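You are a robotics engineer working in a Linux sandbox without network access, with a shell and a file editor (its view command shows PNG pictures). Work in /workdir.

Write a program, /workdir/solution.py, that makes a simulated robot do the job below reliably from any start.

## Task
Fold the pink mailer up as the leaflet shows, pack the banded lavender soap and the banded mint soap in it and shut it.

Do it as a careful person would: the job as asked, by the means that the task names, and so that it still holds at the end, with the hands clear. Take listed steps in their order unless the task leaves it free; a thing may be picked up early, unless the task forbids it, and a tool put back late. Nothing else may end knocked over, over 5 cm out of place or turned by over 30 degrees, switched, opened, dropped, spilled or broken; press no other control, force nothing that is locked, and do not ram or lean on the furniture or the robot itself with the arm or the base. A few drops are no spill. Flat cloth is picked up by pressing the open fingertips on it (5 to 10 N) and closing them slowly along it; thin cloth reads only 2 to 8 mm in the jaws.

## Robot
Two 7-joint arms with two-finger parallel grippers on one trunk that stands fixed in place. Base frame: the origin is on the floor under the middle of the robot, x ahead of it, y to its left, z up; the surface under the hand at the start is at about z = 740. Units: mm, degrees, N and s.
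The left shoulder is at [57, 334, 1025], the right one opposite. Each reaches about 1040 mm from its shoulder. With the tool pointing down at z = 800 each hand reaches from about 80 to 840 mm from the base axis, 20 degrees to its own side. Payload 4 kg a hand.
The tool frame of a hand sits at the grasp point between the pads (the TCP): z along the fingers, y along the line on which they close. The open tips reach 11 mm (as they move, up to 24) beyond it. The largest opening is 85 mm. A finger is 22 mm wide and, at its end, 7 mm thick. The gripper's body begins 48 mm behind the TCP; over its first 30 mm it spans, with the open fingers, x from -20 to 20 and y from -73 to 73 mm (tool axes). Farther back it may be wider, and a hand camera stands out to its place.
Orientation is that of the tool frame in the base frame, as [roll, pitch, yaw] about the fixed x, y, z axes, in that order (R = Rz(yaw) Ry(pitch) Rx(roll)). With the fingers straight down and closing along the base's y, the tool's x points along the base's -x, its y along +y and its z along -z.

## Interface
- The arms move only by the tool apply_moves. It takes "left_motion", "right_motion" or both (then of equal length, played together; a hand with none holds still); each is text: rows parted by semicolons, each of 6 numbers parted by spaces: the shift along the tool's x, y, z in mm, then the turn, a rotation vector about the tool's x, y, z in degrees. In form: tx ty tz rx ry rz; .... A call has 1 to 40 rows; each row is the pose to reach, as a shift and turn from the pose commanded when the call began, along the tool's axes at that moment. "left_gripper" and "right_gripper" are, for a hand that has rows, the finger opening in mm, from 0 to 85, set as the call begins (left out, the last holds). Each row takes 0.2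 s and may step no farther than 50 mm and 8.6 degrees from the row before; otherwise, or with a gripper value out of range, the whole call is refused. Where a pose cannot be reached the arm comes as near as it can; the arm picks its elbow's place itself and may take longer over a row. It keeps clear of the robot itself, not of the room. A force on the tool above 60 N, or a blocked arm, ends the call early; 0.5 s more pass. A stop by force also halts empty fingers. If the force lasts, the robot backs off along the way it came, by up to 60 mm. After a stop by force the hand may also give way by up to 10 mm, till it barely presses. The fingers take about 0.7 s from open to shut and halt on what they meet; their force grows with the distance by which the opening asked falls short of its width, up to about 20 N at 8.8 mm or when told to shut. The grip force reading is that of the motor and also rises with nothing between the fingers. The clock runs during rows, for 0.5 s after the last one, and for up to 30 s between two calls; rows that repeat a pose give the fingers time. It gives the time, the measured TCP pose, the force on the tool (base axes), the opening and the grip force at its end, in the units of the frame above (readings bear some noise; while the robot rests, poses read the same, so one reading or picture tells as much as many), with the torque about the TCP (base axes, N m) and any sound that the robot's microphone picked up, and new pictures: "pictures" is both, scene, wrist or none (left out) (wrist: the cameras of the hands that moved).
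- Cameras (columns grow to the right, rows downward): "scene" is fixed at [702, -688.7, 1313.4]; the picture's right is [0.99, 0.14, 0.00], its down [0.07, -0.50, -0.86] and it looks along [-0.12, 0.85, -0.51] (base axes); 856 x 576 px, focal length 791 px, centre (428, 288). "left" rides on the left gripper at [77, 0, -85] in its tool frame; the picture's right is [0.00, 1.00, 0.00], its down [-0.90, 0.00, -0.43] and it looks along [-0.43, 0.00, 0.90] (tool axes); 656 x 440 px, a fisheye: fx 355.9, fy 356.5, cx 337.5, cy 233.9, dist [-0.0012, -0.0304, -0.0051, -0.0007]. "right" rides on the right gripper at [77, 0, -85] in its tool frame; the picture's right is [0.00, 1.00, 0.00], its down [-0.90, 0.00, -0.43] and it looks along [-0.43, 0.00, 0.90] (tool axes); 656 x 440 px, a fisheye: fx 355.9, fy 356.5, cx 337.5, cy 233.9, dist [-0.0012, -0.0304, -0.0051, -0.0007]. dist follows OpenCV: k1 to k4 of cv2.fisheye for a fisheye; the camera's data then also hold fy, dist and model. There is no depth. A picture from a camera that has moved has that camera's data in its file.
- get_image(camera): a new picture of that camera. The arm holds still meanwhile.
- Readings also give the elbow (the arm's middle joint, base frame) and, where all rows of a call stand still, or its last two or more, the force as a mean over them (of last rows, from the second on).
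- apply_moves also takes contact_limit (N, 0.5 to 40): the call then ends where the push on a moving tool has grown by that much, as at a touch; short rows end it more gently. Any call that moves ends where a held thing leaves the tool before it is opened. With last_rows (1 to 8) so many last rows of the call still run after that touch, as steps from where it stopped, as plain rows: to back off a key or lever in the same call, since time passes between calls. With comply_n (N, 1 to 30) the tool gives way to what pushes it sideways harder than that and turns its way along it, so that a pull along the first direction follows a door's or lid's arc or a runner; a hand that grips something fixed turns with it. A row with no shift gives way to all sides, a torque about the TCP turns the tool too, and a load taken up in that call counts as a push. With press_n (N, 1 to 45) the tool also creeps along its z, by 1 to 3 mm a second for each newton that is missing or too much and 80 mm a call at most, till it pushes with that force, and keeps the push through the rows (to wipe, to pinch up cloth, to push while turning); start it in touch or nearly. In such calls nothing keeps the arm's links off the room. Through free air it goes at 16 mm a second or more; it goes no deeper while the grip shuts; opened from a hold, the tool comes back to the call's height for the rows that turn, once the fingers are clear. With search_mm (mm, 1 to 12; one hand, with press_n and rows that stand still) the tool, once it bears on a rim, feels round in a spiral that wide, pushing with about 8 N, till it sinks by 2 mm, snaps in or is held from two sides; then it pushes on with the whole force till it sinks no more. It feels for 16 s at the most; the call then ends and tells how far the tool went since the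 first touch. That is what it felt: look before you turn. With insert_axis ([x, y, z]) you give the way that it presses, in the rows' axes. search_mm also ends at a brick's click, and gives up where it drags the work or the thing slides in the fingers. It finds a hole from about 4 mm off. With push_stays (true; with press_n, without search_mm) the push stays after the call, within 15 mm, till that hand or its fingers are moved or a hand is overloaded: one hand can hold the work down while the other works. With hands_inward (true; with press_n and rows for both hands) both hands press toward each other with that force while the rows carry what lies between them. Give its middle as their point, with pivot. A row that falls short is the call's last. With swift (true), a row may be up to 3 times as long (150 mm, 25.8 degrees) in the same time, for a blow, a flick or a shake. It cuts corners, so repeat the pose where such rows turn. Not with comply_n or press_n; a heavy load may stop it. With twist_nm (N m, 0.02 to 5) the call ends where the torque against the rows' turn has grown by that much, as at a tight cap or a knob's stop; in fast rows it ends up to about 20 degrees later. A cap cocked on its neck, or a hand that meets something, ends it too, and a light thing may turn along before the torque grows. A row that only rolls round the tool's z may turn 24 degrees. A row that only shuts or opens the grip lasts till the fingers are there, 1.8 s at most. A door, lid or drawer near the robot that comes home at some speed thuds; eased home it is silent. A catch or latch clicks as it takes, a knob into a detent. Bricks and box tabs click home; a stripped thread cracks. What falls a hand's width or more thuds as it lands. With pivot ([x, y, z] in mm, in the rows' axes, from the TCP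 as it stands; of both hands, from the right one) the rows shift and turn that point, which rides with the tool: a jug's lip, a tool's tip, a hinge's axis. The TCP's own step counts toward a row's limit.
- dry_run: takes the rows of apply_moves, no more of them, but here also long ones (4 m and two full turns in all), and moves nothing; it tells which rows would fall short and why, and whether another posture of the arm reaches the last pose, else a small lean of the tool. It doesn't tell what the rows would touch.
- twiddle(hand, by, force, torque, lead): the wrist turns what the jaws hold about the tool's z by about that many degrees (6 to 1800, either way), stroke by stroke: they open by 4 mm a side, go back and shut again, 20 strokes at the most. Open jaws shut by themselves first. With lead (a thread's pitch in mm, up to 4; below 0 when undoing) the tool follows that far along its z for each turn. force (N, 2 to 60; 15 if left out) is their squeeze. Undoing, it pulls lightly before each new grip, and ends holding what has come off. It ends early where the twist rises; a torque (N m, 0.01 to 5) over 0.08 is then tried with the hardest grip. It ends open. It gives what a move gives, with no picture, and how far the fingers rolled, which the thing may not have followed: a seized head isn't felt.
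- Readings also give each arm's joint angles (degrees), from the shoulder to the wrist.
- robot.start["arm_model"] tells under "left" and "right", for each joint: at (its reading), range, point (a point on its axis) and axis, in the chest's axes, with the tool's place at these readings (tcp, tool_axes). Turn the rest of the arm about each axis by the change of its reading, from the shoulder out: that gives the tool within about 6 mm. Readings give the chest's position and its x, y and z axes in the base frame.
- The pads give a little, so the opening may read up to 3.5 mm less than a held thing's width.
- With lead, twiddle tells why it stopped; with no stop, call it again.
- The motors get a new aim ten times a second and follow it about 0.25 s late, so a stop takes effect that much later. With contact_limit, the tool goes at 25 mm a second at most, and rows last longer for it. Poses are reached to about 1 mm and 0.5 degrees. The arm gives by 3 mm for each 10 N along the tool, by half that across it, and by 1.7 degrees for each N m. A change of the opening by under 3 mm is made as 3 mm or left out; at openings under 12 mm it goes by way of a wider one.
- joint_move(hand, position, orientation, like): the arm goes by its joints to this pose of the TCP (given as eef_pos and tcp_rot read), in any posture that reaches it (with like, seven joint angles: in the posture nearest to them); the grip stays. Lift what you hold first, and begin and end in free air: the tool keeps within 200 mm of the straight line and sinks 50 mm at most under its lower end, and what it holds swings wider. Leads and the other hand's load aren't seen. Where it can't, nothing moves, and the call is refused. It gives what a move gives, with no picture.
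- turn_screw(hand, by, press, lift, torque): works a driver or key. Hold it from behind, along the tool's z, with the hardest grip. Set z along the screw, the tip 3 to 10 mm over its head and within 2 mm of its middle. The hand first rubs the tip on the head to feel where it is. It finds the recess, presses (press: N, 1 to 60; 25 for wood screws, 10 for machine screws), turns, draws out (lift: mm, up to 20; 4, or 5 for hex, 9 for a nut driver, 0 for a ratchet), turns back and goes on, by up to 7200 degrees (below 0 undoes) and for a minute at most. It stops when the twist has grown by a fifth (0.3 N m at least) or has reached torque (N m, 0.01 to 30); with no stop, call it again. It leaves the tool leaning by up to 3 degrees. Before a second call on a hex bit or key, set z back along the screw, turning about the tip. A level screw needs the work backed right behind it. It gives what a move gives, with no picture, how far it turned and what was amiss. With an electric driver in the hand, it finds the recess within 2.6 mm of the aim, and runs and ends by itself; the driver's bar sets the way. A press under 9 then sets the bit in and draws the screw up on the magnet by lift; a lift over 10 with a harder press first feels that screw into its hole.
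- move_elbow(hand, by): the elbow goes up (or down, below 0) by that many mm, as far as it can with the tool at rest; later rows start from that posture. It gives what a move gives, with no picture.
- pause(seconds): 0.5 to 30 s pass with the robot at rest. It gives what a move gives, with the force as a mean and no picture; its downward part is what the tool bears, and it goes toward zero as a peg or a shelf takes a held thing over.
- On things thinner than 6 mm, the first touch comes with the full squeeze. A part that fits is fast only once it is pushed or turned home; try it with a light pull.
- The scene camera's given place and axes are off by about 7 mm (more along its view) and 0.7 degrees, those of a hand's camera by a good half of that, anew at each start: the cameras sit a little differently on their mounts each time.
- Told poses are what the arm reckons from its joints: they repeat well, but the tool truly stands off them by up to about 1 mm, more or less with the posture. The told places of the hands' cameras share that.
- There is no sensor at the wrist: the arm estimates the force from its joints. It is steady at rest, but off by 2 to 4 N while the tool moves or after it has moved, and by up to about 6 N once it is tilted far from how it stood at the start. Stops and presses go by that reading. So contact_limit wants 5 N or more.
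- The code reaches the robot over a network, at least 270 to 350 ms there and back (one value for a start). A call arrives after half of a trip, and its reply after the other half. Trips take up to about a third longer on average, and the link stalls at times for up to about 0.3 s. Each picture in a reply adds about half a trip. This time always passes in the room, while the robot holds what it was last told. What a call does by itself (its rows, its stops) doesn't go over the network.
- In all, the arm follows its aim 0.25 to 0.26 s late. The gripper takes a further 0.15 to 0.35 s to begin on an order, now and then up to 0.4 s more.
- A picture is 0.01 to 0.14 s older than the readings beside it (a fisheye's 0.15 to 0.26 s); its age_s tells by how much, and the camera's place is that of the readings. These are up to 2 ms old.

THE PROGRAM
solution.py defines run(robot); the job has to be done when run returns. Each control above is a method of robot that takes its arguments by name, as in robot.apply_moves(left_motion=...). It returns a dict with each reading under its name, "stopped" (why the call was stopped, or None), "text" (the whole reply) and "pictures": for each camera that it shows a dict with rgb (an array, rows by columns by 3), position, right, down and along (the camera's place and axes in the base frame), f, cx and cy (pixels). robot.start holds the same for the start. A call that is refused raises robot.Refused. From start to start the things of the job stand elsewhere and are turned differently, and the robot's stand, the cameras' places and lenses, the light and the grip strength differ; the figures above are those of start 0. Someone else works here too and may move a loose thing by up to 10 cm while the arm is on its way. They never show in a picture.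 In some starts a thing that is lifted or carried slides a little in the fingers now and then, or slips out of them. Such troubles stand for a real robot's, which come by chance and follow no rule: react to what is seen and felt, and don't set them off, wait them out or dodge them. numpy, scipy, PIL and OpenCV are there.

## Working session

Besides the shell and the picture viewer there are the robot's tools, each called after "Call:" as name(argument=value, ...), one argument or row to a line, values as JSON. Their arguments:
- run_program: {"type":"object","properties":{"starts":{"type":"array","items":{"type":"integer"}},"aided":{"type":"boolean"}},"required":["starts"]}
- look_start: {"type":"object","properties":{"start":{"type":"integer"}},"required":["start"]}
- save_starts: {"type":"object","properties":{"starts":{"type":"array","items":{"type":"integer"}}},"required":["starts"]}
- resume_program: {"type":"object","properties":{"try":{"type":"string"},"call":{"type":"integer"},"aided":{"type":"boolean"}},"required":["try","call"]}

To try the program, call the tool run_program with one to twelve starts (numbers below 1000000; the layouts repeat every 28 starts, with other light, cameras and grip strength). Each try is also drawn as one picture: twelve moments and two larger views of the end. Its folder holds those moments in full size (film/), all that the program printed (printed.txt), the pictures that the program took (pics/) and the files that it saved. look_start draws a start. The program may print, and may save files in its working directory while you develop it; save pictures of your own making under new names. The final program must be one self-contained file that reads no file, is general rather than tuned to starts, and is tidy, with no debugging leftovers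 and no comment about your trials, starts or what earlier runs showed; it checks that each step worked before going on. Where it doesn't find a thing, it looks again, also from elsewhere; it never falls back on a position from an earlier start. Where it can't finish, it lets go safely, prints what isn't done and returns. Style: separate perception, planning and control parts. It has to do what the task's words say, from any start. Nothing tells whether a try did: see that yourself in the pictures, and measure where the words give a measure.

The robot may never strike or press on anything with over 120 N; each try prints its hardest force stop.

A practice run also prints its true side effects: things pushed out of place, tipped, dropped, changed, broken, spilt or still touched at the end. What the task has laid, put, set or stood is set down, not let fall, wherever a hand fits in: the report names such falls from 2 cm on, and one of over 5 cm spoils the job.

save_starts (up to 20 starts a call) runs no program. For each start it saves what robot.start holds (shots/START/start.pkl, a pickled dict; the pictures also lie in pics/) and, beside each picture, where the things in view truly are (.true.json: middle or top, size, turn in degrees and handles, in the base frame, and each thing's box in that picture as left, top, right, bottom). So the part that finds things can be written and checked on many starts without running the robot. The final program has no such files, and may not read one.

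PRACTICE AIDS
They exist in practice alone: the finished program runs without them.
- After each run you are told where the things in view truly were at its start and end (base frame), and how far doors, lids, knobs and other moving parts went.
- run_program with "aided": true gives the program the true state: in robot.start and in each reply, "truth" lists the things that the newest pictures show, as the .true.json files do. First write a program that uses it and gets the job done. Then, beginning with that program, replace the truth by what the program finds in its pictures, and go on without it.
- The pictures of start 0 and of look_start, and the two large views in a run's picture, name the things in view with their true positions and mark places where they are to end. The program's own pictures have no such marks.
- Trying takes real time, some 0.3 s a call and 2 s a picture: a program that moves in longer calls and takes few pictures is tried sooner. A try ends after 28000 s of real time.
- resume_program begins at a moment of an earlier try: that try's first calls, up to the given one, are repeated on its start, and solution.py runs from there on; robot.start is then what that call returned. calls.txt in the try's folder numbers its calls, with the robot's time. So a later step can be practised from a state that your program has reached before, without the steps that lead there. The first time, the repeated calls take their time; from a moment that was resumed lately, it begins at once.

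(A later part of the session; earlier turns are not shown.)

View /workdir/tmp/a.png

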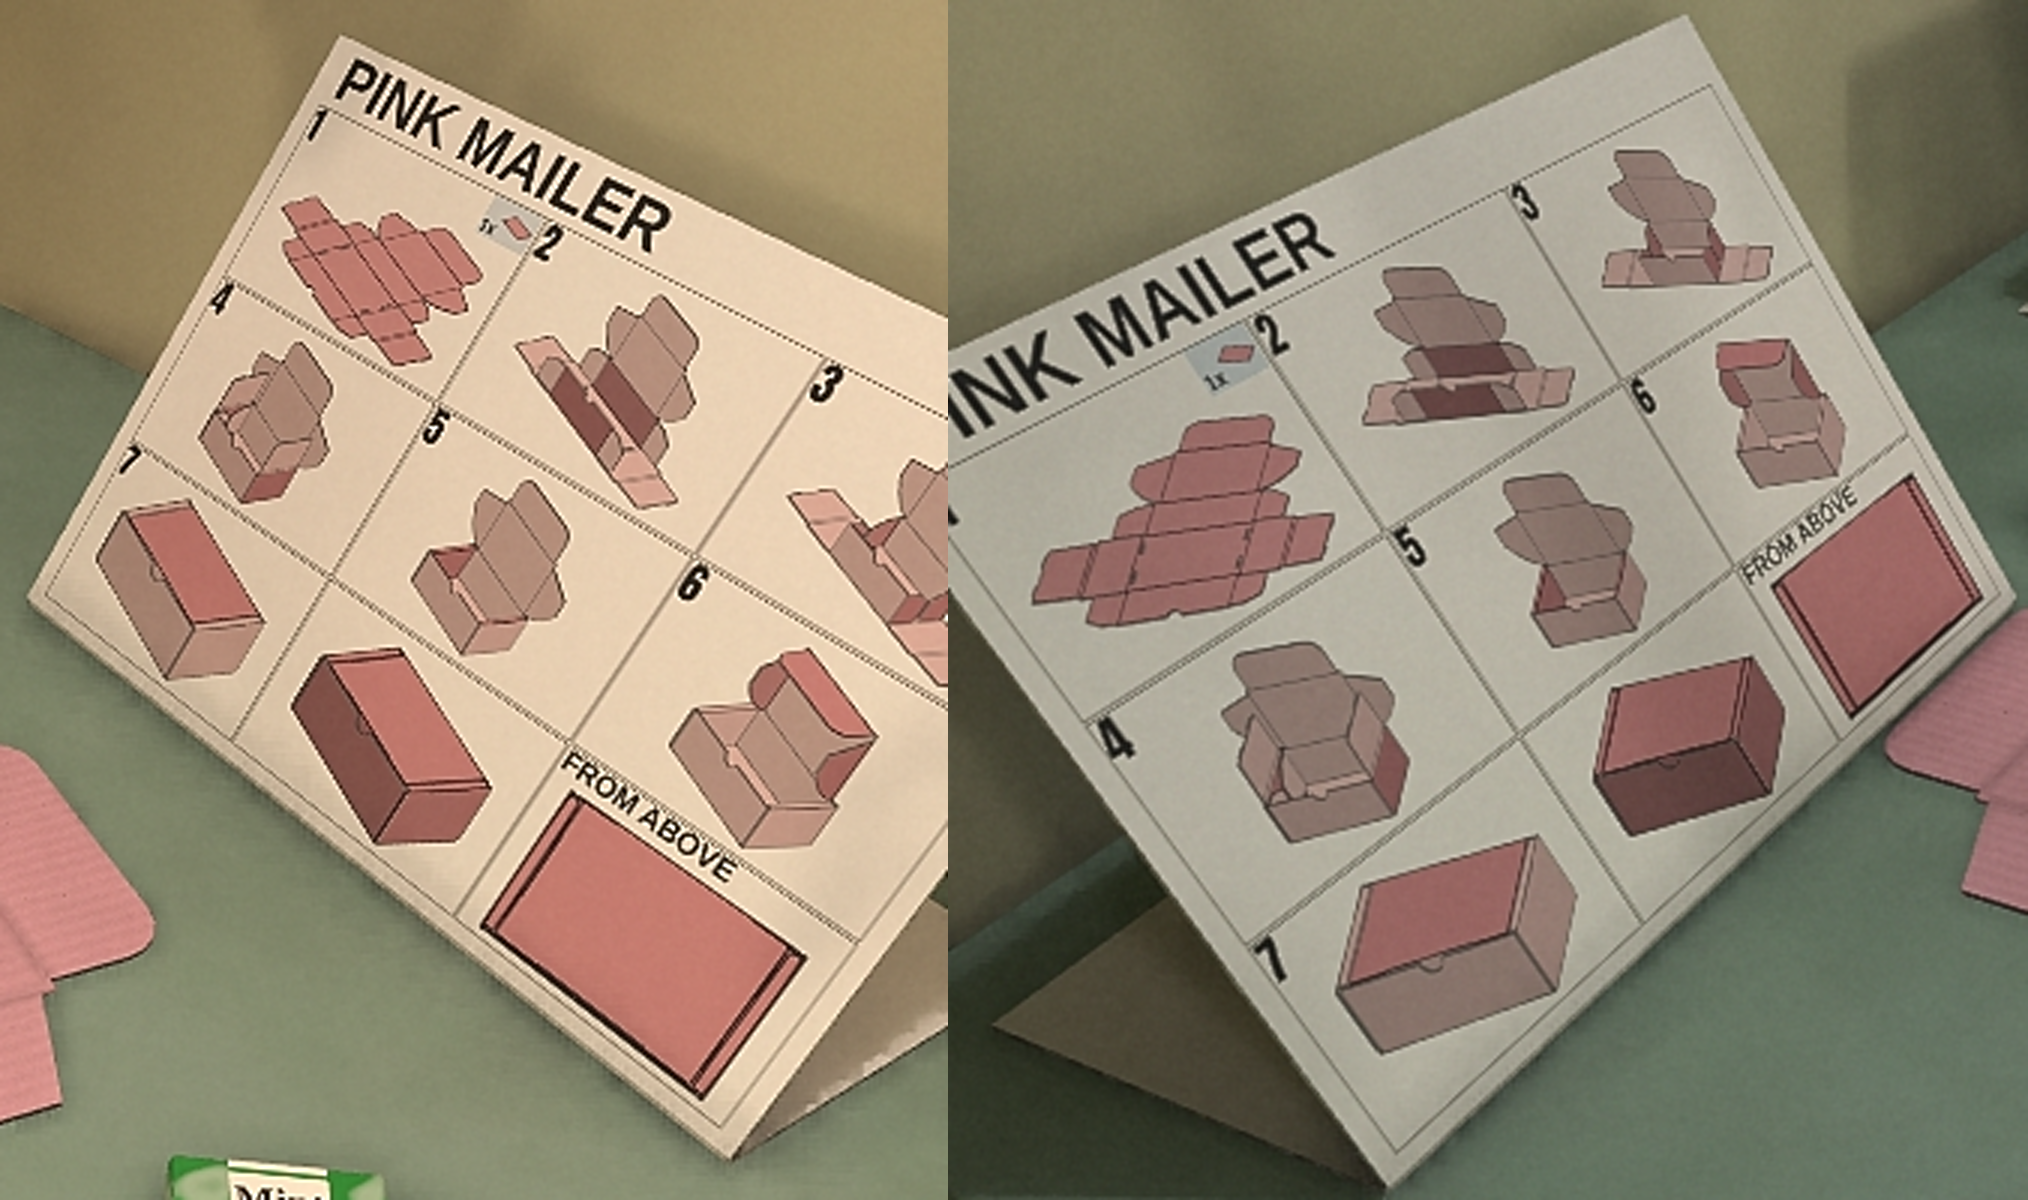

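```bash
cd /workdir; cat > tmp/geo.py <<'E'
import json,pickle,numpy as np,collections
acc=collections.defaultdict(lambda: collections.defaultdict(list))
for s in range(28):
    T={}
    for c in ['scene','left','right']:
        for t in json.load(open(f'shots/{s}/pics/000_{c}.true.json'))['things']: T[t['name']]=t
    m=T['pink mailer']; c=np.array(m['centre']); 
    # refine yaw from the pivots
    L=T.get('pink mailer left inner wall'); R=T.get('pink mailer right inner wall')
    if L and R:
        d=np.array(R['handles'][0])-np.array(L['handles'][0])+np.array(R['centre'])-np.array(L['centre']); a=np.arctan2(d[1],d[0])
    else: a=np.radians(m['yaw'])
    Rm=np.array([[np.cos(a),-np.sin(a),0],[np.sin(a),np.cos(a),0],[0,0,1]])
    for n,t in T.items():
        if not n.startswith('pink'): continue
        for k in ['centre','pivot','top']:
            if k in t: acc[n][k].append(Rm.T@(np.array(t[k])-c))
        if 'handles' in t: acc[n]['handles'].append(Rm.T@(np.array(t['handles'][0])-c))
        if 'axis' in t: acc[n]['axis'].append(Rm.T@(np.array(t['axis'])))
        if 'shut_open' in t: acc[n]['so'].append(t['shut_open'])
        if 'size' in t: acc[n]['size'].append(t['size'])
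np.set_printoptions(precision=2,suppress=True)
for n in sorted(acc):
    print(n,{k:(np.mean(v,0).round(1).tolist()) for k,v in acc[n].items()},len(list(acc[n].values())[0]))
E
python3 tmp/geo.py; python3 -c "import mujoco" ; python3 -c "
import importlib.metadata as m
print([ (d.name,d.version) for d in m.distributions()])"; which gcc g++ cc
```

```text
pink mailer {'centre': [0.0, 0.0, 0.0], 'size': [176.0, 108.0, 3.0]} 28
pink mailer back wall {'centre': [-0.1, 86.7, 0.0], 'pivot': [0.0, 54.0, 0.0], 'axis': [1.0, -0.0, 0.0], 'so': [90.0, 0.0]} 17
pink mailer front wall {'centre': [-0.2, -86.2, 0.0], 'pivot': [-0.1, -54.0, 0.0], 'axis': [-1.0, 0.0, 0.0], 'so': [90.0, 0.0]} 19
pink mailer inside {'top': [-0.0, 4.1, 2.0], 'size': [132.0, 81.0]} 28
pink mailer left back ear {'centre': [-108.7, 85.2, 0.0], 'pivot': [-84.9, 87.2, 0.0], 'handles': [-126.8, 81.2, 0.0], 'axis': [0.0, 1.0, 0.0], 'so': [90.0, 0.0]} 26
pink mailer left front ear {'centre': [-108.8, -85.1, 0.0], 'pivot': [-84.9, -87.1, 0.0], 'handles': [-127.0, -81.2, 0.0], 'axis': [0.0, 1.0, 0.0], 'so': [90.0, 0.0]} 19
pink mailer left inner wall {'centre': [-192.0, 0.0, 0.0], 'pivot': [-160.1, 0.1, 0.0], 'handles': [-216.2, 0.1, 0.0], 'axis': [0.0, 1.0, 0.0], 'so': [90.0, 0.0]} 25
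pink mailer left lid wing {'centre': [-100.7, 171.5, 0.0], 'pivot': [-76.9, 169.8, 0.0], 'handles': [-124.8, 181.8, 0.0], 'axis': [0.0, 1.0, 0.0], 'so': [90.0, 0.0]} 25
pink mailer left outer wall {'centre': [-121.0, 0.1, 0.0], 'pivot': [-88.2, 0.1, 0.0], 'axis': [0.0, 1.0, 0.0], 'so': [90.0, 0.0]} 25
pink mailer left wall top {'centre': [-156.8, 0.1, 0.0], 'pivot': [-153.2, 0.0, 0.0], 'axis': [0.0, 1.0, 0.0], 'so': [90.0, 0.0]} 27
pink mailer lid {'centre': [0.5, 171.5, 0.0], 'pivot': [0.2, 119.0, 0.0], 'axis': [1.0, -0.0, 0.0], 'so': [90.0, 0.0]} 10
pink mailer right back ear {'centre': [109.0, 85.0, 0.0], 'pivot': [85.1, 87.1, 0.0], 'handles': [127.0, 81.2, 0.0], 'axis': [-0.0, -1.0, 0.0], 'so': [90.0, 0.0]} 14
pink mailer right front ear {'centre': [108.7, -85.2, 0.0], 'pivot': [84.9, -87.4, 0.0], 'handles': [126.9, -81.3, 0.0], 'axis': [-0.0, -1.0, 0.0], 'so': [90.0, 0.0]} 22
pink mailer right inner wall {'centre': [192.1, -0.2, 0.0], 'pivot': [160.1, -0.1, 0.0], 'handles': [216.5, 0.0, 0.0], 'axis': [-0.0, -1.0, 0.0], 'so': [90.0, 0.0]} 20
pink mailer right lid wing {'centre': [101.1, 171.5, 0.0], 'pivot': [77.2, 169.8, 0.0], 'handles': [125.2, 181.4, 0.0], 'axis': [0.0, -1.0, 0.0], 'so': [90.0, 0.0]} 5
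pink mailer right outer wall {'centre': [120.9, -0.0, 0.0], 'pivot': [88.3, -0.1, 0.0], 'axis': [-0.0, -1.0, 0.0], 'so': [90.0, 0.0]} 25
pink mailer right wall top {'centre': [156.9, -0.1, 0.0], 'pivot': [153.3, -0.2, 0.0], 'axis': [-0.0, -1.0, 0.0], 'so': [90.0, 0.0]} 25
pink mailer tuck flap {'centre': [0.7, 252.6, 0.0], 'pivot': [0.6, 223.5, 0.0], 'handles': [0.9, 273.6, 0.0], 'axis': [1.0, -0.0, 0.0], 'so': [90.0, 0.0]} 8
[('opencv-python-headless', '4.12.0.88'), ('PyOpenGL', '3.1.10'), ('scipy', '1.16.1'), ('pillow', '12.3.0'), ('fsspec', '2024.12.0'), ('numpy', '2.3.5'), ('absl-py', '2.2.2'), ('glfw', '2.10.0'), ('mujoco', '3.10.0'), ('etils', '1.12.0'), ('typing_extensions', '4.15.0'), ('importlib_resources', '6.4.4'), ('zipp', '3.21.0')]which: no gcc in (/usr/local/sbin:/usr/local/bin:/usr/sbin:/usr/bin:/sbin:/bin)
which: no g++ in (/usr/local/sbin:/usr/local/bin:/usr/sbin:/usr/bin:/sbin:/bin)
which: no cc in (/usr/local/sbin:/usr/local/bin:/usr/sbin:/usr/bin:/sbin:/bin)
```

```bash
cd /workdir; cat > tmp/cam.py <<'E'
import numpy as np, cv2, json, pickle
def project(cam,P):
    P=np.asarray(P,float)
    Rm=np.array([cam['right'],cam['down'],cam['along']])
    q=(P-np.array(cam['position']))@Rm.T
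    if cam.get('model')=='fisheye':
        r=np.hypot(q[...,0],q[...,1]); th=np.arctan2(r,q[...,2]); k=cam['dist']
        td=th*(1+k[0]*th**2+k[1]*th**4+k[2]*th**6+k[3]*th**8); s=td/np.maximum(r,1e-9)
        uv=np.stack([cam['f']*q[...,0]*s+cam['cx'],cam['fy']*q[...,1]*s+cam['cy']],-1)
        uv[th>1.25]=-1000
        return uv
    uv=np.stack([cam['f']*q[...,0]/q[...,2]+cam['cx'],cam['f']*q[...,1]/q[...,2]+cam['cy']],-1)
    uv[q[...,2]<=0]=-1000
    return uv
def ortho(cam,P):
    uv=project(cam,P).astype(np.float32)
    return cv2.remap(np.ascontiguousarray(cam['rgb']),uv[...,0],uv[...,1],cv2.INTER_LINEAR)
def truth(s):
    T={}
    for c in ['scene','left','right']:
        for t in json.load(open(f'/workdir/shots/{s}/pics/000_{c}.true.json'))['things']: T[t['name']]=t
    return T
def start(s): return pickle.load(open(f'/workdir/shots/{s}/start.pkl','rb'))
E
cat > tmp/orth.py <<'E'
import sys; sys.path.insert(0,'tmp')
from cam import *
ims=[]
res=4.0
for s in range(28):
    d=start(s)
    xs=np.arange(1200,-100,-res); ys=np.arange(900,-1000,-res)
    X,Y=np.meshgrid(xs,ys,indexing='ij'); P=np.stack([X,Y,0*X+740],-1)
    o=ortho(d['pictures']['scene'],P)
    for c in ['left','right']:
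        o2=ortho(d['pictures'][c],P); m=o.max(-1)<25; o[m]=o2[m]
    o=o[...,::-1].copy()
    px=lambda x,y:(int((900-y)/res),int((1200-x)/res))
    for y in (334,-334):
        cv2.circle(o,px(57,y),4,(0,255,255),-1); cv2.circle(o,px(57,y),int(730/res),(0,255,255),1)
    cv2.putText(o,str(s),(5,25),0,0.8,(0,255,255),2)
    ims.append(o)
for g in range(2):
    I=ims[g*16:g*16+16]; I+= [0*ims[0]]*(16-len(I))
    cv2.imwrite(f'tmp/orth{g}.png',np.vstack([np.hstack(I[r*4:r*4+4]) for r in range(4 if g==0 else 3)]))
E
python3 tmp/orth.py
```

```text
(no output)
```

View /workdir/tmp/orth0.png

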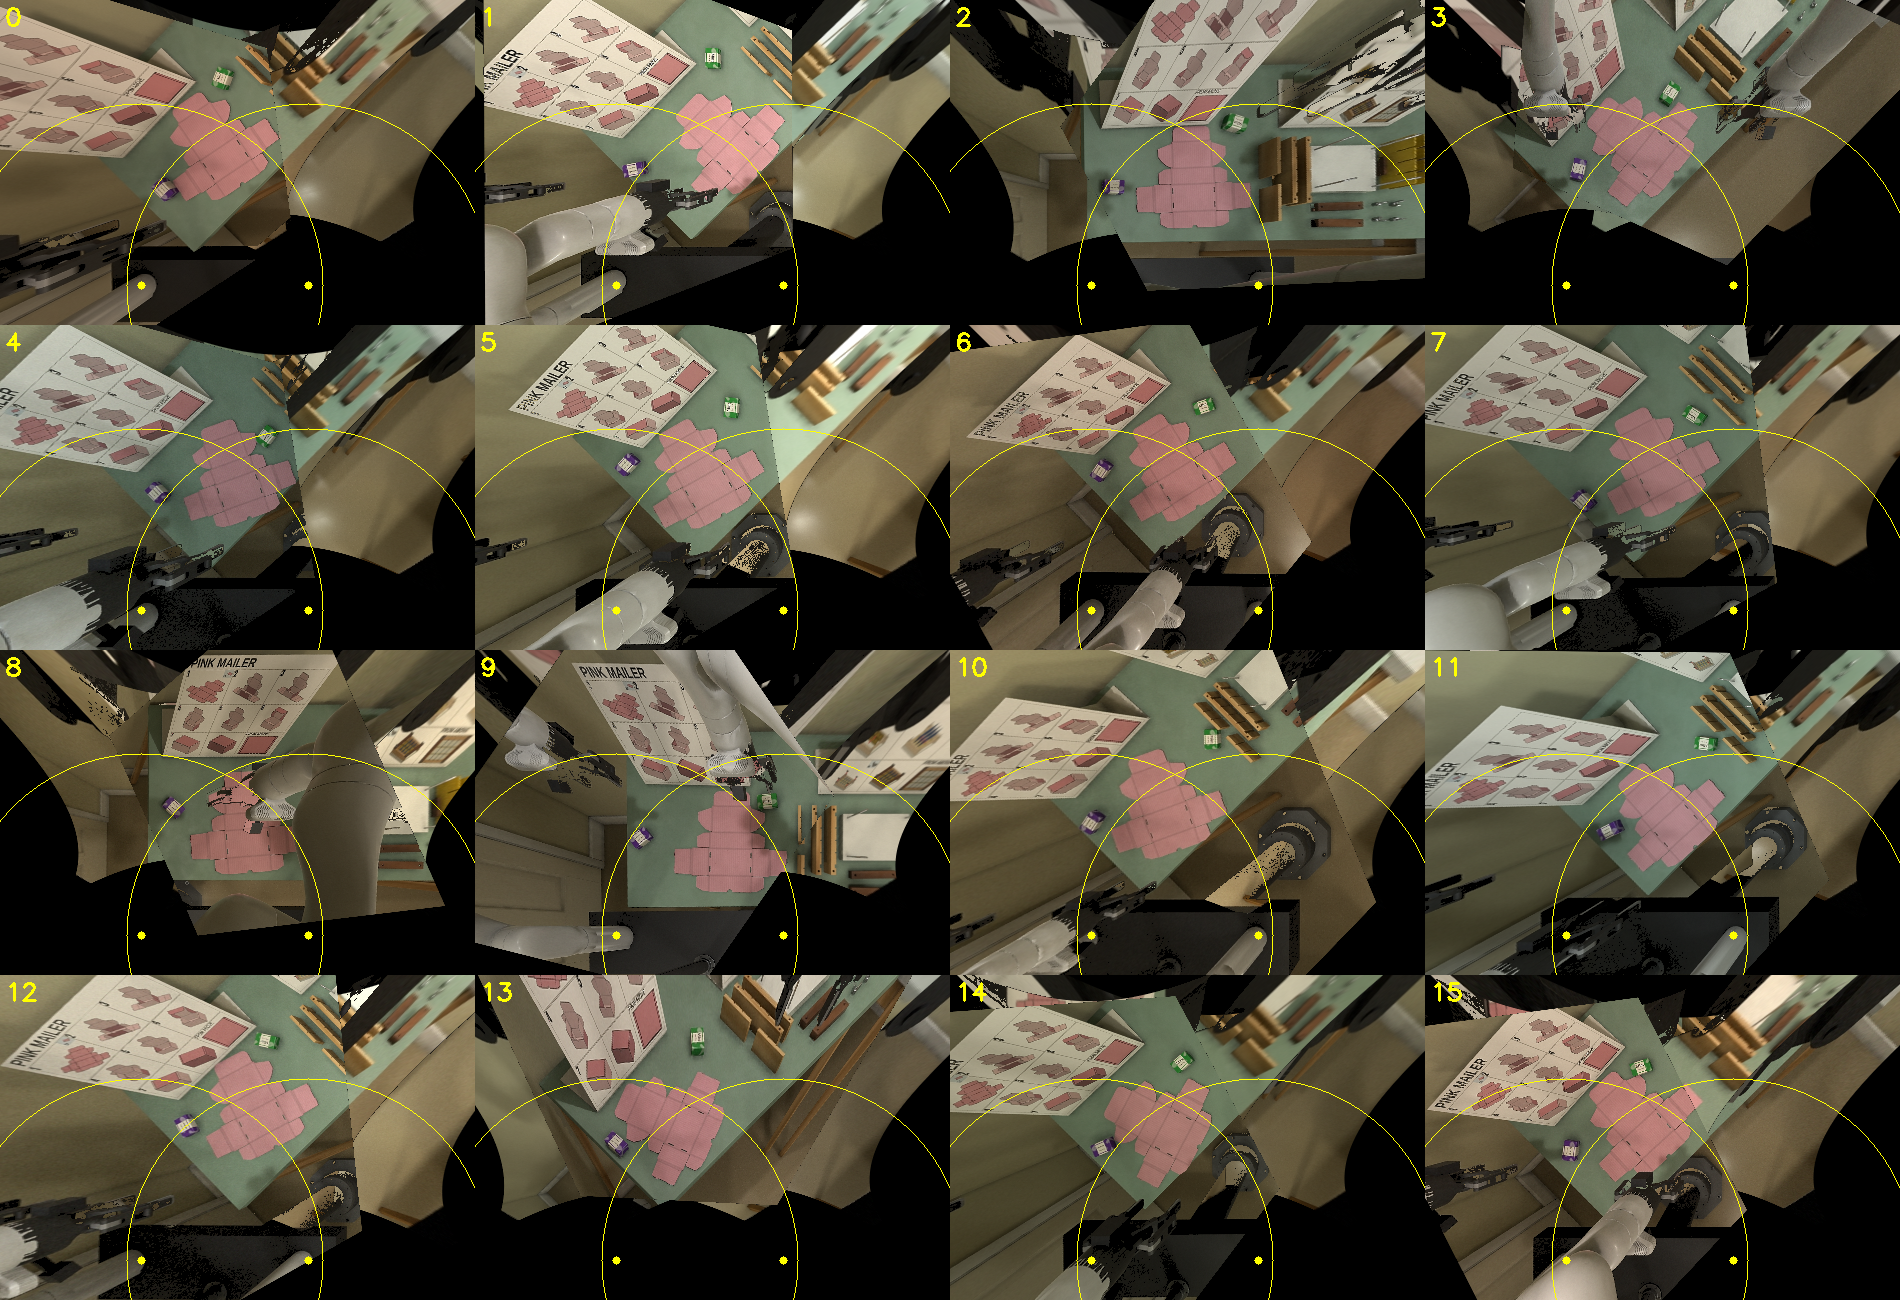

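View /workdir/tmp/orth1.png

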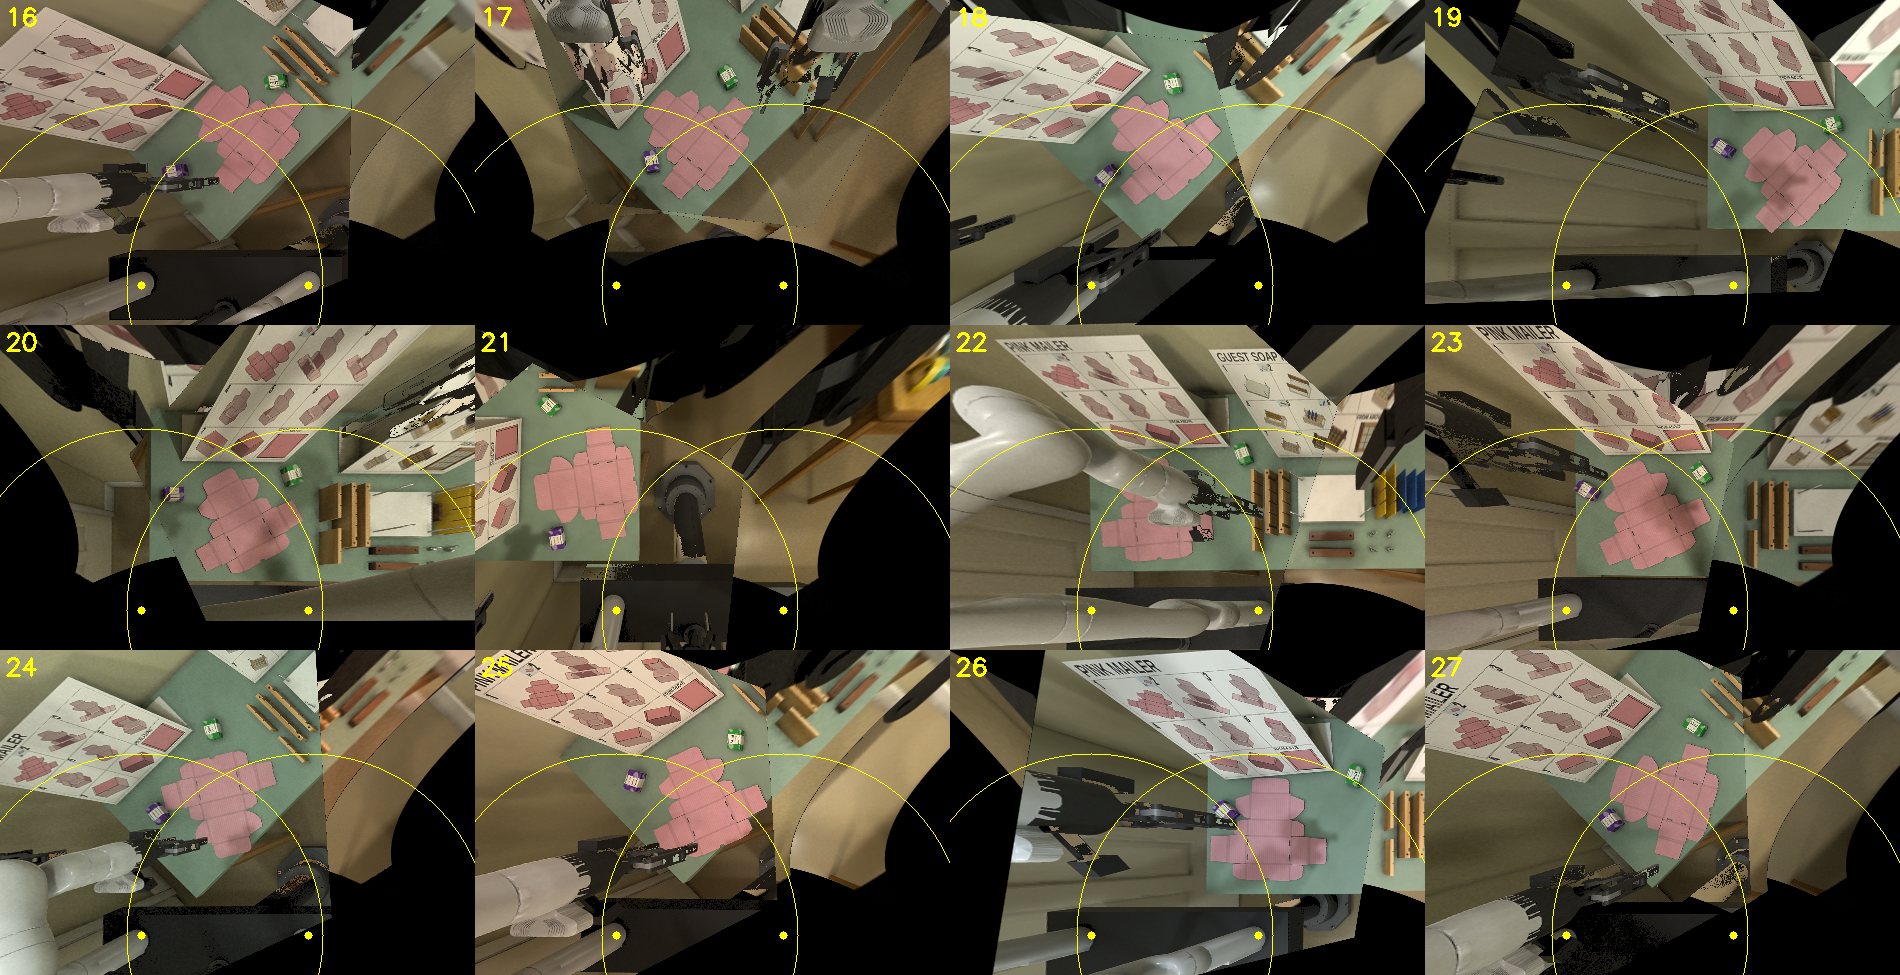

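```bash
mkdir -p /workdir/dev && cd /workdir && cat > dev/xlib.py <<'E'
import numpy as np, time, pickle
from scipy.spatial.transform import Rotation as Rot
np.set_printoptions(precision=1, suppress=True, linewidth=200)
HANDS=('left','right')
def pose(p=(0,0,0),R=np.eye(3)):
    T=np.eye(4); T[:3,:3]=R; T[:3,3]=p; return T
def rot(axis,deg):
    a=np.array({'x':(1,0,0),'y':(0,1,0),'z':(0,0,1)}[axis] if isinstance(axis,str) else axis,float)
    return Rot.from_rotvec(a/np.linalg.norm(a)*np.radians(deg)).as_matrix()
def inv(T): return pose(-T[:3,:3].T@T[:3,3],T[:3,:3].T)
def rvec(R): return np.degrees(Rot.from_matrix(R).as_rotvec())
def between(A,B,t):
    return pose(A[:3,3]*(1-t)+B[:3,3]*t, A[:3,:3]@Rot.from_rotvec(np.radians(rvec(A[:3,:3].T@B[:3,:3]))*t).as_matrix())
DOWN=np.diag([-1.,1,-1])
def reach(w):
    # fingertip distance beyond the TCP for an opening w
    y=37-(85-w)/2
    return 11+np.sqrt(57.5**2-y*y)-44
class Bot:
    def __init__(s,robot):
        s.r=robot; s.last=robot.start; s.cmd={h:s.at(h) for h in HANDS}; s.n=0
        s.grip={h:s.last[h+'_grip_width'] for h in HANDS}; s.T={}; s.note(robot.start)
    def note(s,o):
        for t in (o.get('truth') or []): s.T[t['name']]=t
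    def at(s,h): return pose(s.last[h+'_eef_pos'],Rot.from_euler('xyz',s.last[h+'_tcp_rot'],degrees=True).as_matrix())
    def go(s,left=None,right=None,lg=None,rg=None,step=40,turn=8,hold=0,**kw):
        P={h:([v] if isinstance(v,np.ndarray) else list(v)) for h,v in (('left',left),('right',right)) if v is not None}
        G={'left':lg,'right':rg}
        n=max([len(v) for v in P.values()]+[1])
        for h in HANDS:
            if G[h] is not None and h not in P: P[h]=[s.cmd[h]]*n
        rows={h:[] for h in P}; prev={h:s.cmd[h] for h in P}
        for i in range(n):
            k=1
            for h in P:
                d=inv(prev[h])@P[h][min(i,len(P[h])-1)]
                k=max(k,int(np.ceil(np.linalg.norm(d[:3,3])/step-1e-6)),int(np.ceil(np.linalg.norm(rvec(d[:3,:3]))/turn-1e-6)))
            for h in P:
                B=P[h][min(i,len(P[h])-1)]
                rows[h]+=[between(prev[h],B,(j+1)/k) for j in range(k)]; prev[h]=B
        for h in P: rows[h]+=[prev[h]]*hold
        N=len(rows[h])
        for a in range(0,N,40):
            args=dict(kw)
            if a+40<N: args.pop('pictures',None)
            for h in P:
                I=inv(s.cmd[h]); txt=[]
                for T in rows[h][a:a+40]:
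                    d=I@T; txt.append(' '.join('%.3f'%v for v in np.r_[d[:3,3],rvec(d[:3,:3])]))
                args[h+'_motion']='; '.join(txt)
                if G[h] is not None and a==0: args[h+'_gripper']=float(G[h]); s.grip[h]=G[h]
            o=s.r.apply_moves(**args); s.last=o; s.n+=1; s.note(o)
            for h in P: s.cmd[h]=rows[h][min(a+39,N-1)]
            if o['stopped'] or 'press_n' in kw:
                if o['stopped']: print('  STOP',o['stopped'])
                for h in P: s.cmd[h]=s.at(h)
                break
        extra=[l for l in o['text'].split('\n') if not l.startswith(('time_s','left_','right_','chest'))]
        if extra: print('  TEXT',extra)
        return o
    def look(s,c='scene'):
        o=s.r.get_image(camera=c); s.note(o); s.n+=1; return o
    def show(s,tag='',M=None):
        o=s.last; out='%s [%d] t=%.0f'%(tag,s.n,o['time_s'])
        for h in HANDS:
            e=inv(s.cmd[h])@s.at(h); p=np.array(o[h+'_eef_pos']); F=np.array(o[h+'_force']); e3=s.at(h)[:3,3]-s.cmd[h][:3,3]
            if M is not None: p=(inv(M)@np.r_[p,1])[:3]; F=M[:3,:3].T@F; e3=M[:3,:3].T@e3
            out+=' %s %s e%s %.1f F%s w%.1f'%(h[0].upper(),p,e3,np.linalg.norm(rvec(e[:3,:3])),F,o[h+'_grip_width'])
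        print(out); print('     ',s.angles())
    def angles(s):
        m=s.T.get('pink mailer',{})
        ab=lambda n:''.join(w[0] for w in n.split()[2:]).upper()
        return '%s y%s t%s '%(m.get('centre'),m.get('yaw'),m.get('tilt'))+' '.join('%s=%d'%(ab(n),t['now']) for n,t in sorted(s.T.items()) if 'now' in t and n.startswith('pink') and abs(t['now'])>=1)
    def frame(s):
        m=s.T['pink mailer']; return pose([m['centre'][0],m['centre'][1],740],rot('z',m['yaw']))
E
cat > dev/e1.py <<'E'
def run(robot):
    b=Bot(robot); print(type(robot.start['truth']), [t['name'] for t in robot.start['truth']])
    M=b.frame(); b.show('start',M)
    def P(x,y,z,yaw=0,R=np.eye(3)): return M@pose((x,y,z),R@rot('z',90+yaw)@DOWN)
    t0=time.time()
    for (x,y) in [(-130,-20),(-60,100),(-60,210)]:
        b.go(left=P(x,y,120),right=P(250,0,250),lg=85,pictures='wrist'); b.show('look',M)
    for (x,y) in [(130,-20),(60,100),(0,-30)]:
        b.go(left=P(-250,0,250),right=P(x,y,120),pictures='wrist'); b.show('look',M)
    b.go(left=P(-250,0,250),right=P(0,-30,120),rg=0,hold=5,pictures='wrist'); b.show('shut',M)
    b.go(right=P(0,0,32)); b.show('low',M)
    for z in (29,28,27,26,25,24,23,22):
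        b.go(right=P(0,0,z),hold=2); b.show('base %d'%z,M)
    b.go(right=[P(0,0,32),P(0,-130,32)]); 
    for z in (26,25,24,23,22,21,20):
        b.go(right=P(0,-130,z),hold=2); b.show('table %d'%z,M)
    b.go(right=P(0,-130,60),pictures='both')
    print(b.last['text']); print(time.time()-t0)
E
cat > mk <<'E'
#!/bin/bash
cat "$@" > /workdir/solution.py
E
chmod +x mk; ./mk dev/xlib.py dev/e1.py
```

```text
(no output)
```

Call:
run_program(
  starts=[2],
  aided=true,
)

```text
start 2: the program ran to its end; ended at 46 s after 25 calls; force stops 0; side effects: none; picture: runs/003_start2/film.png
truly, at the start (base frame, mm): pink mailer middle [403.0, -70.0, 741.0], turned -88.0 degrees; banded lavender soap middle [446.0, 253.0, 749.0], turned 87.0 degrees; pink mailer inside top [407.0, -70.0, 743.0], turned -88.0 degrees; banded mint soap middle [686.0, -225.0, 749.0], turned 72.0 degrees; short mould wall middle [540.0, -337.0, 761.0], turned 180.0 degrees; long mould wall middle [485.0, -393.0, 761.0], turned 180.0 degrees; long mould wall middle [485.0, -445.0, 761.0], turned 180.0 degrees; short mould wall middle [365.0, -337.0, 761.0], turned 180.0 degrees; pink mailer right inner wall middle [408.0, -262.0, 741.0], turned to 0.0 degrees (shut 90.0, open 0.0); pink mailer right wall top middle [407.0, -227.0, 741.0], turned to 0.0 degrees (shut 90.0, open 0.0); pink mailer right back ear middle [491.0, -177.0, 741.0], turned to 0.0 degrees (shut 90.0, open 0.0); pink mailer right lid wing middle [577.0, -166.0, 741.0], turned to 0.0 degrees (shut 90.0, open 0.0); pink mailer right outer wall middle [406.0, -191.0, 741.0], turned to -0.0 degrees (shut 90.0, open 0.0); pink mailer left inner wall middle [398.0, 122.0, 741.0], turned to 0.0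 degrees (shut 90.0, open 0.0); pink mailer left wall top middle [399.0, 87.0, 741.0], turned to 0.0 degrees (shut 90.0, open 0.0); pink mailer left outer wall middle [400.0, 51.0, 741.0], turned to -0.0 degrees (shut 90.0, open 0.0)
truly, at the end (base frame, mm): pink mailer middle [403.0, -70.0, 741.0], turned -88.0 degrees; banded lavender soap middle [446.0, 253.0, 749.0], turned 87.0 degrees; pink mailer inside top [407.0, -70.0, 743.0], turned -88.0 degrees; banded mint soap middle [686.0, -225.0, 749.0], turned 72.0 degrees; pink mailer front wall middle [317.0, -72.0, 742.0], turned to 0.0 degrees (shut 90.0, open 0.0); pink mailer right front ear middle [321.0, -181.0, 742.0], turned to 0.0 degrees (shut 90.0, open 0.0); pink mailer left front ear middle [315.0, 36.0, 742.0], turned to 0.0 degrees (shut 90.0, open 0.0); pink mailer right outer wall middle [406.0, -191.0, 742.0], turned to 0.0 degrees (shut 90.0, open 0.0); pink mailer left outer wall middle [400.0, 51.0, 742.0], turned to 0.0 degrees (shut 90.0, open 0.0); pink mailer right wall top middle [407.0, -227.0, 742.0], turned to -0.0 degrees (shut 90.0, open 0.0); pink mailer left wall top middle [399.0, 87.0, 742.0], turned to -0.0 degrees (shut 90.0, open 0.0); pink mailer back wall middle [490.0, -68.0, 742.0], turned to 0.0 degrees (shut 90.0, open 0.0); pink mailer right inner wall middle [408.0, -262.0, 742.0], turned to -0.0 degrees (shut 90.0, open 0.0); pink mailer left inner wall middle [398.0, 122.0, 742.0], turned to -0.0 degrees (shut 90.0, open 0.0); pink mailer right back ear middle [491.0, -176.0, 742.0], turned to 0.0 degrees (shut 90.0, open 0.0); pink mailer left back ear middle [485.0, 41.0, 742.0], turned to 0.0 degrees (shut 90.0, open 0.0)
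truly, parts that move: pink mailer right inner wall turns from 90 (shut) to 0 (open) degrees: 0 at the start, 0 to 0 on the way, -0 at the end; pink mailer right wall top turns from 90 (shut) to 0 (open) degrees: 0 at the start, 0 to 0 on the way, -0 at the end; pink mailer right back ear turns from 90 (shut) to 0 (open) degrees: 0 at the start, 0 to 0 on the way, 0 at the end; pink mailer right lid wing turns from 90 (shut) to 0 (open) degrees: 0 at the start, 0 to 0 on the way, 0 at the end; pink mailer right outer wall turns from 90 (shut) to 0 (open) degrees: -0 at the start, -0 to -0 on the way, 0 at the end; pink mailer left inner wall turns from 90 (shut) to 0 (open) degrees: 0 at the start, 0 to 0 on the way, -0 at the end; pink mailer left wall top turns from 90 (shut) to 0 (open) degrees: 0 at the start, 0 to 0 on the way, -0 at the end; pink mailer left outer wall turns from 90 (shut) to 0 (open) degrees: -0 at the start, -0 to -0 on the way, 0 at the end
0] y-88.0 t0 
  TEXT ["right joints allow a turn about the tool's z of: [360.0, -120.0]"]
table 25 [19] t=37 L [-250.4   -0.2  249.9] e[-0.4 -0.2 -0.1] 0.2 F[ 0.2 -1.3 -1.2] w85.1 R [  -0.1 -129.6   25.3] e[-0.1  0.4  0.3] 0.1 F[-1.2  1.8  1. ] w0.0
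      [403.0, -70.0, 741.0] y-88.0 t0 
  TEXT ["right joints allow a turn about the tool's z of: [360.0, -120.0]"]
table 24 [20] t=39 L [-250.4   -0.2  249.9] e[-0.4 -0.2 -0.1] 0.2 F[ 0.2 -1.4 -1.5] w85.1 R [  -0.1 -129.2   24.2] e[-0.1  0.8  0.2] 0.1 F[-1.   0.9  2.1] w0.0
      [403.0, -70.0, 741.0] y-88.0 t0 
  TEXT ["right joints allow a turn about the tool's z of: [360.0, -120.0]"]
table 23 [21] t=40 L [-250.4   -0.2  249.9] e[-0.4 -0.2 -0.1] 0.2 F[ 0.1 -1.3 -1.1] w85.1 R [  -0.3 -129.    23.7] e[-0.3  1.   0.7] 0.1 F[-0.2  0.5  3.8] w0.0
      [403.0, -70.0, 741.0] y-88.0 t0 
  TEXT ["right joints allow a turn about the tool's z of: [360.0, -120.0]"]
table 22 [22] t=42 L [-250.4   -0.2  249.9] e[-0.4 -0.2 -0.1] 0.2 F[ 0.1 -1.2 -1.3] w85.1 R [  -0.3 -129.    23.7] e[-0.3  1.   1.7] 0.1 F[0.3 0.1 6.8] w0.0
      [403.0, -70.0, 741.0] y-88.0 t0 
  TEXT ["right joints allow a turn about the tool's z of: [360.0, -120.0]"]
table 21 [23] t=43 L [-250.4   -0.2  249.9] e[-0.4 -0.2 -0.1] 0.2 F[ 0.1 -1.3 -1.3] w85.1 R [  -0.3 -129.    23.7] e[-0.3  1.   2.7] 0.1 F[ 0.7 -0.1  9.7] w0.0
      [403.0, -70.0, 741.0] y-88.0 t0 
  TEXT ["right joints allow a turn about the tool's z of: [360.0, -120.0]"]
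table 20 [24] t=44 L [-250.4   -0.3  249.9] e[-0.4 -0.3 -0.1] 0.2 F[ 0.2 -1.2 -1.3] w85.1 R [  -0.3 -129.    23.7] e[-0.3  1.   3.7] 0.1 F[ 1.1 -0.2 12.5] w0.0
      [403.0, -70.0, 741.0] y-88.0 t0 
  TEXT ["right joints allow a turn about the tool's z of: [360.0, -110.0]"]
time_s: 45.5
left_eef_pos: [394.1, 180.3, 989.9]
left_tcp_rot: [-180.0, -0.2, -177.9]
left_force: [-1.7, -0.1, -1.1]
left_torque: [0.3, -0.36, 0.22]
left_grip_width: 85.1
left_grasp_force: 0.0
left_joint angles: [-12.7, 17.1, -46.7, 103.2, 13.4, 65.7, 139.6]
left_elbow: [173.9, 363.1, 1427.8]
right_eef_pos: [273.1, -74.7, 799.6]
right_tcp_rot: [-180.0, 0.2, -178.0]
right_force: [1.3, -1.1, 1.2]
right_torque: [0.13, 0.23, -0.08]
right_grip_width: 0.0
right_grasp_force: 17.1
right_joint angles: [18.0, 37.4, -44.7, 125.6, 47.5, 35.6, 84.2]
right_elbow: [301.8, -259.0, 1361.9]
right joints allow a turn about the tool's z of: [360.0, -110.0]
chest position: [-0.0, 0.2, 1024.7]
chest axes: [[1.0, 0.0, 0.0], [0.0, 1.0, 0.0], [0.0, 0.0, 1.0]]
63.84083008766174
```

```bash
cd /workdir; ls runs/003_start2 runs/003_start2/pics runs/003_start2/film; grep -v -e TEXT -e "y-88" runs/003_start2/printed.txt | head -20; head -5 runs/003_start2/calls.txt | cut -c1-300; python3 -c "
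import cv2,glob,numpy as np
fs=sorted(glob.glob('runs/003_start2/pics/*.png')); print(fs)
"
```

```text
runs/003_start2:
calls.txt
film
film.png
pics
printed.txt
solution.py

runs/003_start2/film:
00_0s.png
01_6s.png
02_12s.png
03_12s.png
04_18s.png
05_25s.png
06_31s.png
07_37s.png
08_43s.png
09_43s.png
10_46s.png
11_46s.png

runs/003_start2/pics:
000_left.json
000_left.png
000_right.json
000_right.png
000_scene.json
000_scene.png
001_left.json
001_left.png
001_right.json
001_right.png
002_left.json
002_left.png
002_right.json
002_right.png
003_left.json
003_left.png
003_right.json
003_right.png
005_left.json
005_left.png
005_right.json
005_right.png
006_left.json
006_left.png
006_right.json
006_right.png
008_left.json
008_left.png
008_right.json
008_right.png
009_left.json
009_left.png
009_right.json
009_right.png
032_right.json
032_right.png
032_scene.json
032_scene.png
<class 'list'> ['pink mailer', 'banded lavender soap', 'pink mailer inside', 'banded mint soap', 'short mould wall', 'long mould wall', 'long mould wall', 'short mould wall', 'pink mailer right inner wall', 'pink mailer right wall top', 'pink mailer right back ear', 'pink mailer right lid wing', 'pink mailer right outer wall', 'pink mailer left inner wall', 'pink mailer left wall top', 'pink mailer left outer wall']
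start [0] t=0 L [-211.6   42.1  318.2] e[0. 0. 0.] 0.0 F[0. 0. 0.] w85.1 R [274.7 114.1 233.5] e[0. 0. 0.] 0.0 F[0. 0. 0.] w85.1
look [1] t=2 L [-129.7  -20.3  119.9] e[ 0.3 -0.3 -0.1] 0.3 F[-0.6 -0.1 -0.1] w85.1 R [250.2  -0.5 249.8] e[ 0.2 -0.5 -0.2] 0.2 F[-1.8  0.1  1.1] w85.1
look [2] t=4 L [-60.2  99.3 119.5] e[-0.2 -0.7 -0.5] 0.7 F[ 1.  -3.5  0.8] w85.1 R [250.1  -0.  249.8] e[ 0.1 -0.  -0.2] 0.2 F[-1.1  0.5  0.1] w85.1
look [3] t=6 L [-60.6 209.7 119.4] e[-0.6 -0.3 -0.6] 0.3 F[ 0.2 -3.4 -0.2] w85.1 R [250.1  -0.  249.8] e[ 0.1 -0.  -0.2] 0.2 F[ 0.4 -0.1  1.5] w85.1
look [4] t=10 L [-250.8    0.7  250. ] e[-0.8  0.7  0. ] 0.2 F[-0.2 -1.9 -1.2] w85.1 R [131.1 -19.5 120. ] e[1.1 0.5 0. ] 0.1 F[ 1.1  1.3 -0.4] w85.1
look [5] t=12 L [-250.3   -0.2  249.9] e[-0.3 -0.2 -0.1] 0.2 F[-0.1 -1.1 -1.2] w85.1 R [ 60.   99.7 120.4] e[ 0.  -0.3  0.4] 0.1 F[-0.   2.7  0.3] w85.1
look [6] t=15 L [-250.4   -0.1  249.9] e[-0.4 -0.1 -0.1] 0.2 F[-0.2 -1.4 -1.3] w85.1 R [ -0.1 -29.1 120.3] e[-0.1  0.9  0.3] 0.1 F[0.1 0.5 0.9] w85.1
shut [7] t=18 L [-250.4   -0.2  249.9] e[-0.4 -0.2 -0.1] 0.2 F[-0.1 -1.4 -1.2] w85.1 R [ -0.  -29.2 120.1] e[-0.   0.8  0.1] 0.1 F[0.2 0.4 0.7] w0.0
low [8] t=20 L [-250.5   -0.2  249.9] e[-0.5 -0.2 -0.1] 0.2 F[-0.1 -1.1 -1.4] w85.1 R [-0.4  0.3 31. ] e[-0.4  0.3 -1. ] 0.1 F[0.3 1.3 1.8] w0.0
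base 29 [9] t=22 L [-250.4   -0.2  249.9] e[-0.4 -0.2 -0.1] 0.2 F[-0.2 -1.4 -1.3] w85.1 R [-0.   0.  28.6] e[ 0.   0.  -0.4] 0.1 F[ 0.2 -0.2  1. ] w0.0
base 28 [10] t=23 L [-250.4   -0.2  249.9] e[-0.4 -0.2 -0.1] 0.2 F[-0.1 -1.4 -1.4] w85.1 R [ 0.   0.2 27.8] e[ 0.   0.2 -0.2] 0.1 F[0.3 0.7 0.1] w0.0
base 27 [11] t=25 L [-250.4   -0.2  249.9] e[-0.4 -0.2 -0.1] 0.2 F[-0.1 -1.2 -1.1] w85.1 R [-0.   0.  26.8] e[ 0.   0.  -0.2] 0.1 F[-0.9  0.6 -0.4] w0.0
base 26 [12] t=26 L [-250.4   -0.2  249.9] e[-0.4 -0.2 -0.1] 0.2 F[-0.1 -1.2 -1.1] w85.1 R [-0.1  0.3 26.7] e[-0.1  0.3  0.7] 0.1 F[-1.1  0.8  3.3] w0.0
base 25 [13] t=28 L [-250.4   -0.2  249.9] e[-0.4 -0.2 -0.1] 0.2 F[-0.1 -1.3 -1.1] w85.1 R [-0.1  0.3 26.6] e[-0.1  0.3  1.6] 0.1 F[-0.5  0.3  6. ] w0.0
base 24 [14] t=29 L [-250.4   -0.2  249.9] e[-0.4 -0.2 -0.1] 0.2 F[-0.1 -1.3 -1.1] w85.1 R [-0.1  0.3 26.5] e[-0.1  0.3  2.5] 0.1 F[-0.1 -0.1  8.3] w0.0
base 23 [15] t=31 L [-250.4   -0.3  250. ] e[-0.4 -0.3  0. ] 0.2 F[-0.  -1.3 -1.3] w85.1 R [-0.1  0.3 26.5] e[-0.1  0.3  3.5] 0.1 F[ 0.3 -0.5 10.6] w0.0
base 22 [16] t=32 L [-250.4   -0.3  250. ] e[-0.4 -0.3  0. ] 0.2 F[-0.3 -1.1 -1.2] w85.1 R [-0.1  0.3 26.4] e[-0.1  0.3  4.4] 0.1 F[ 0.8 -1.  12.8] w0.0
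table 26 [18] t=36 L [-250.4   -0.2  249.9] e[-0.4 -0.2 -0.1] 0.2 F[ 0.1 -1.4 -1.2] w85.1 R [   0.1 -129.5   25.9] e[ 0.1  0.5 -0.1] 0.1 F[1.1 2.5 1. ] w0.0
table 25 [19] t=37 L [-250.4   -0.2  249.9] e[-0.4 -0.2 -0.1] 0.2 F[ 0.2 -1.3 -1.2] w85.1 R [  -0.1 -129.6   25.3] e[-0.1  0.4  0.3] 0.1 F[-1.2  1.8  1. ] w0.0
1 2.1 s apply_moves
2 4.0 s apply_moves
3 6.0 s apply_moves
4 9.5 s apply_moves
5 12.2 s apply_moves
['runs/003_start2/pics/000_left.png', 'runs/003_start2/pics/000_right.png', 'runs/003_start2/pics/000_scene.png', 'runs/003_start2/pics/001_left.png', 'runs/003_start2/pics/001_right.png', 'runs/003_start2/pics/002_left.png', 'runs/003_start2/pics/002_right.png', 'runs/003_start2/pics/003_left.png', 'runs/003_start2/pics/003_right.png', 'runs/003_start2/pics/005_left.png', 'runs/003_start2/pics/005_right.png', 'runs/003_start2/pics/006_left.png', 'runs/003_start2/pics/006_right.png', 'runs/003_start2/pics/008_left.png', 'runs/003_start2/pics/008_right.png', 'runs/003_start2/pics/009_left.png', 'runs/003_start2/pics/009_right.png', 'runs/003_start2/pics/032_right.png', 'runs/003_start2/pics/032_scene.png']
```

```bash
cd /workdir; cat >> tmp/cam.py <<'E'
def load(path):
    d=json.load(open(path[:-4]+'.json')); d['rgb']=cv2.imread(path)[...,::-1].copy(); return d
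E
cat > tmp/rect.py <<'E'
import sys; sys.path.insert(0,'tmp')
from cam import *
a=np.radians(-88.3); Rm=np.array([[np.cos(a),-np.sin(a)],[np.sin(a),np.cos(a)]])
res=0.25
def rect(f,x0,x1,y0,y1):
    X,Y=np.meshgrid(np.arange(x0,x1,res),np.arange(y1,y0,-res))
    P=np.stack([X,Y],-1)@Rm.T+[403,-70]; P=np.dstack([P,0*X+743])
    o=ortho(load('runs/003_start2/pics/'+f),P)[...,::-1].copy()
    for x in range(x0,x1,10): 
        cv2.line(o,(int((x-x0)/res),0),(int((x-x0)/res),8),(255,255,0),1)
        if x%20==0: cv2.putText(o,str(x),(int((x-x0)/res)-10,22),0,0.45,(255,255,0),1)
    for y in range(y0,y1,10): 
        cv2.line(o,(0,int((y1-y)/res)),(8,int((y1-y)/res)),(255,255,0),1)
        if y%20==0: cv2.putText(o,str(y),(10,int((y1-y)/res)+4),0,0.45,(255,255,0),1)
    return o
A=rect('001_left.png',-240,10,-130,90); B=rect('002_left.png',-150,100,-20,200); C=rect('003_left.png',-150,100,80,300)
D=cv2.resize(cv2.imread('runs/003_start2/pics/009_right.png'),None,fx=1.524,fy=1.524)[:, :1000]; D=cv2.copyMakeBorder(D,0,880-D.shape[0],0,1000-D.shape[1],0)
cv2.imwrite('tmp/a.png',np.vstack([np.hstack([A,B]),np.hstack([C,D])]))
E
python3 tmp/rect.py
```

```text
(no output)
```

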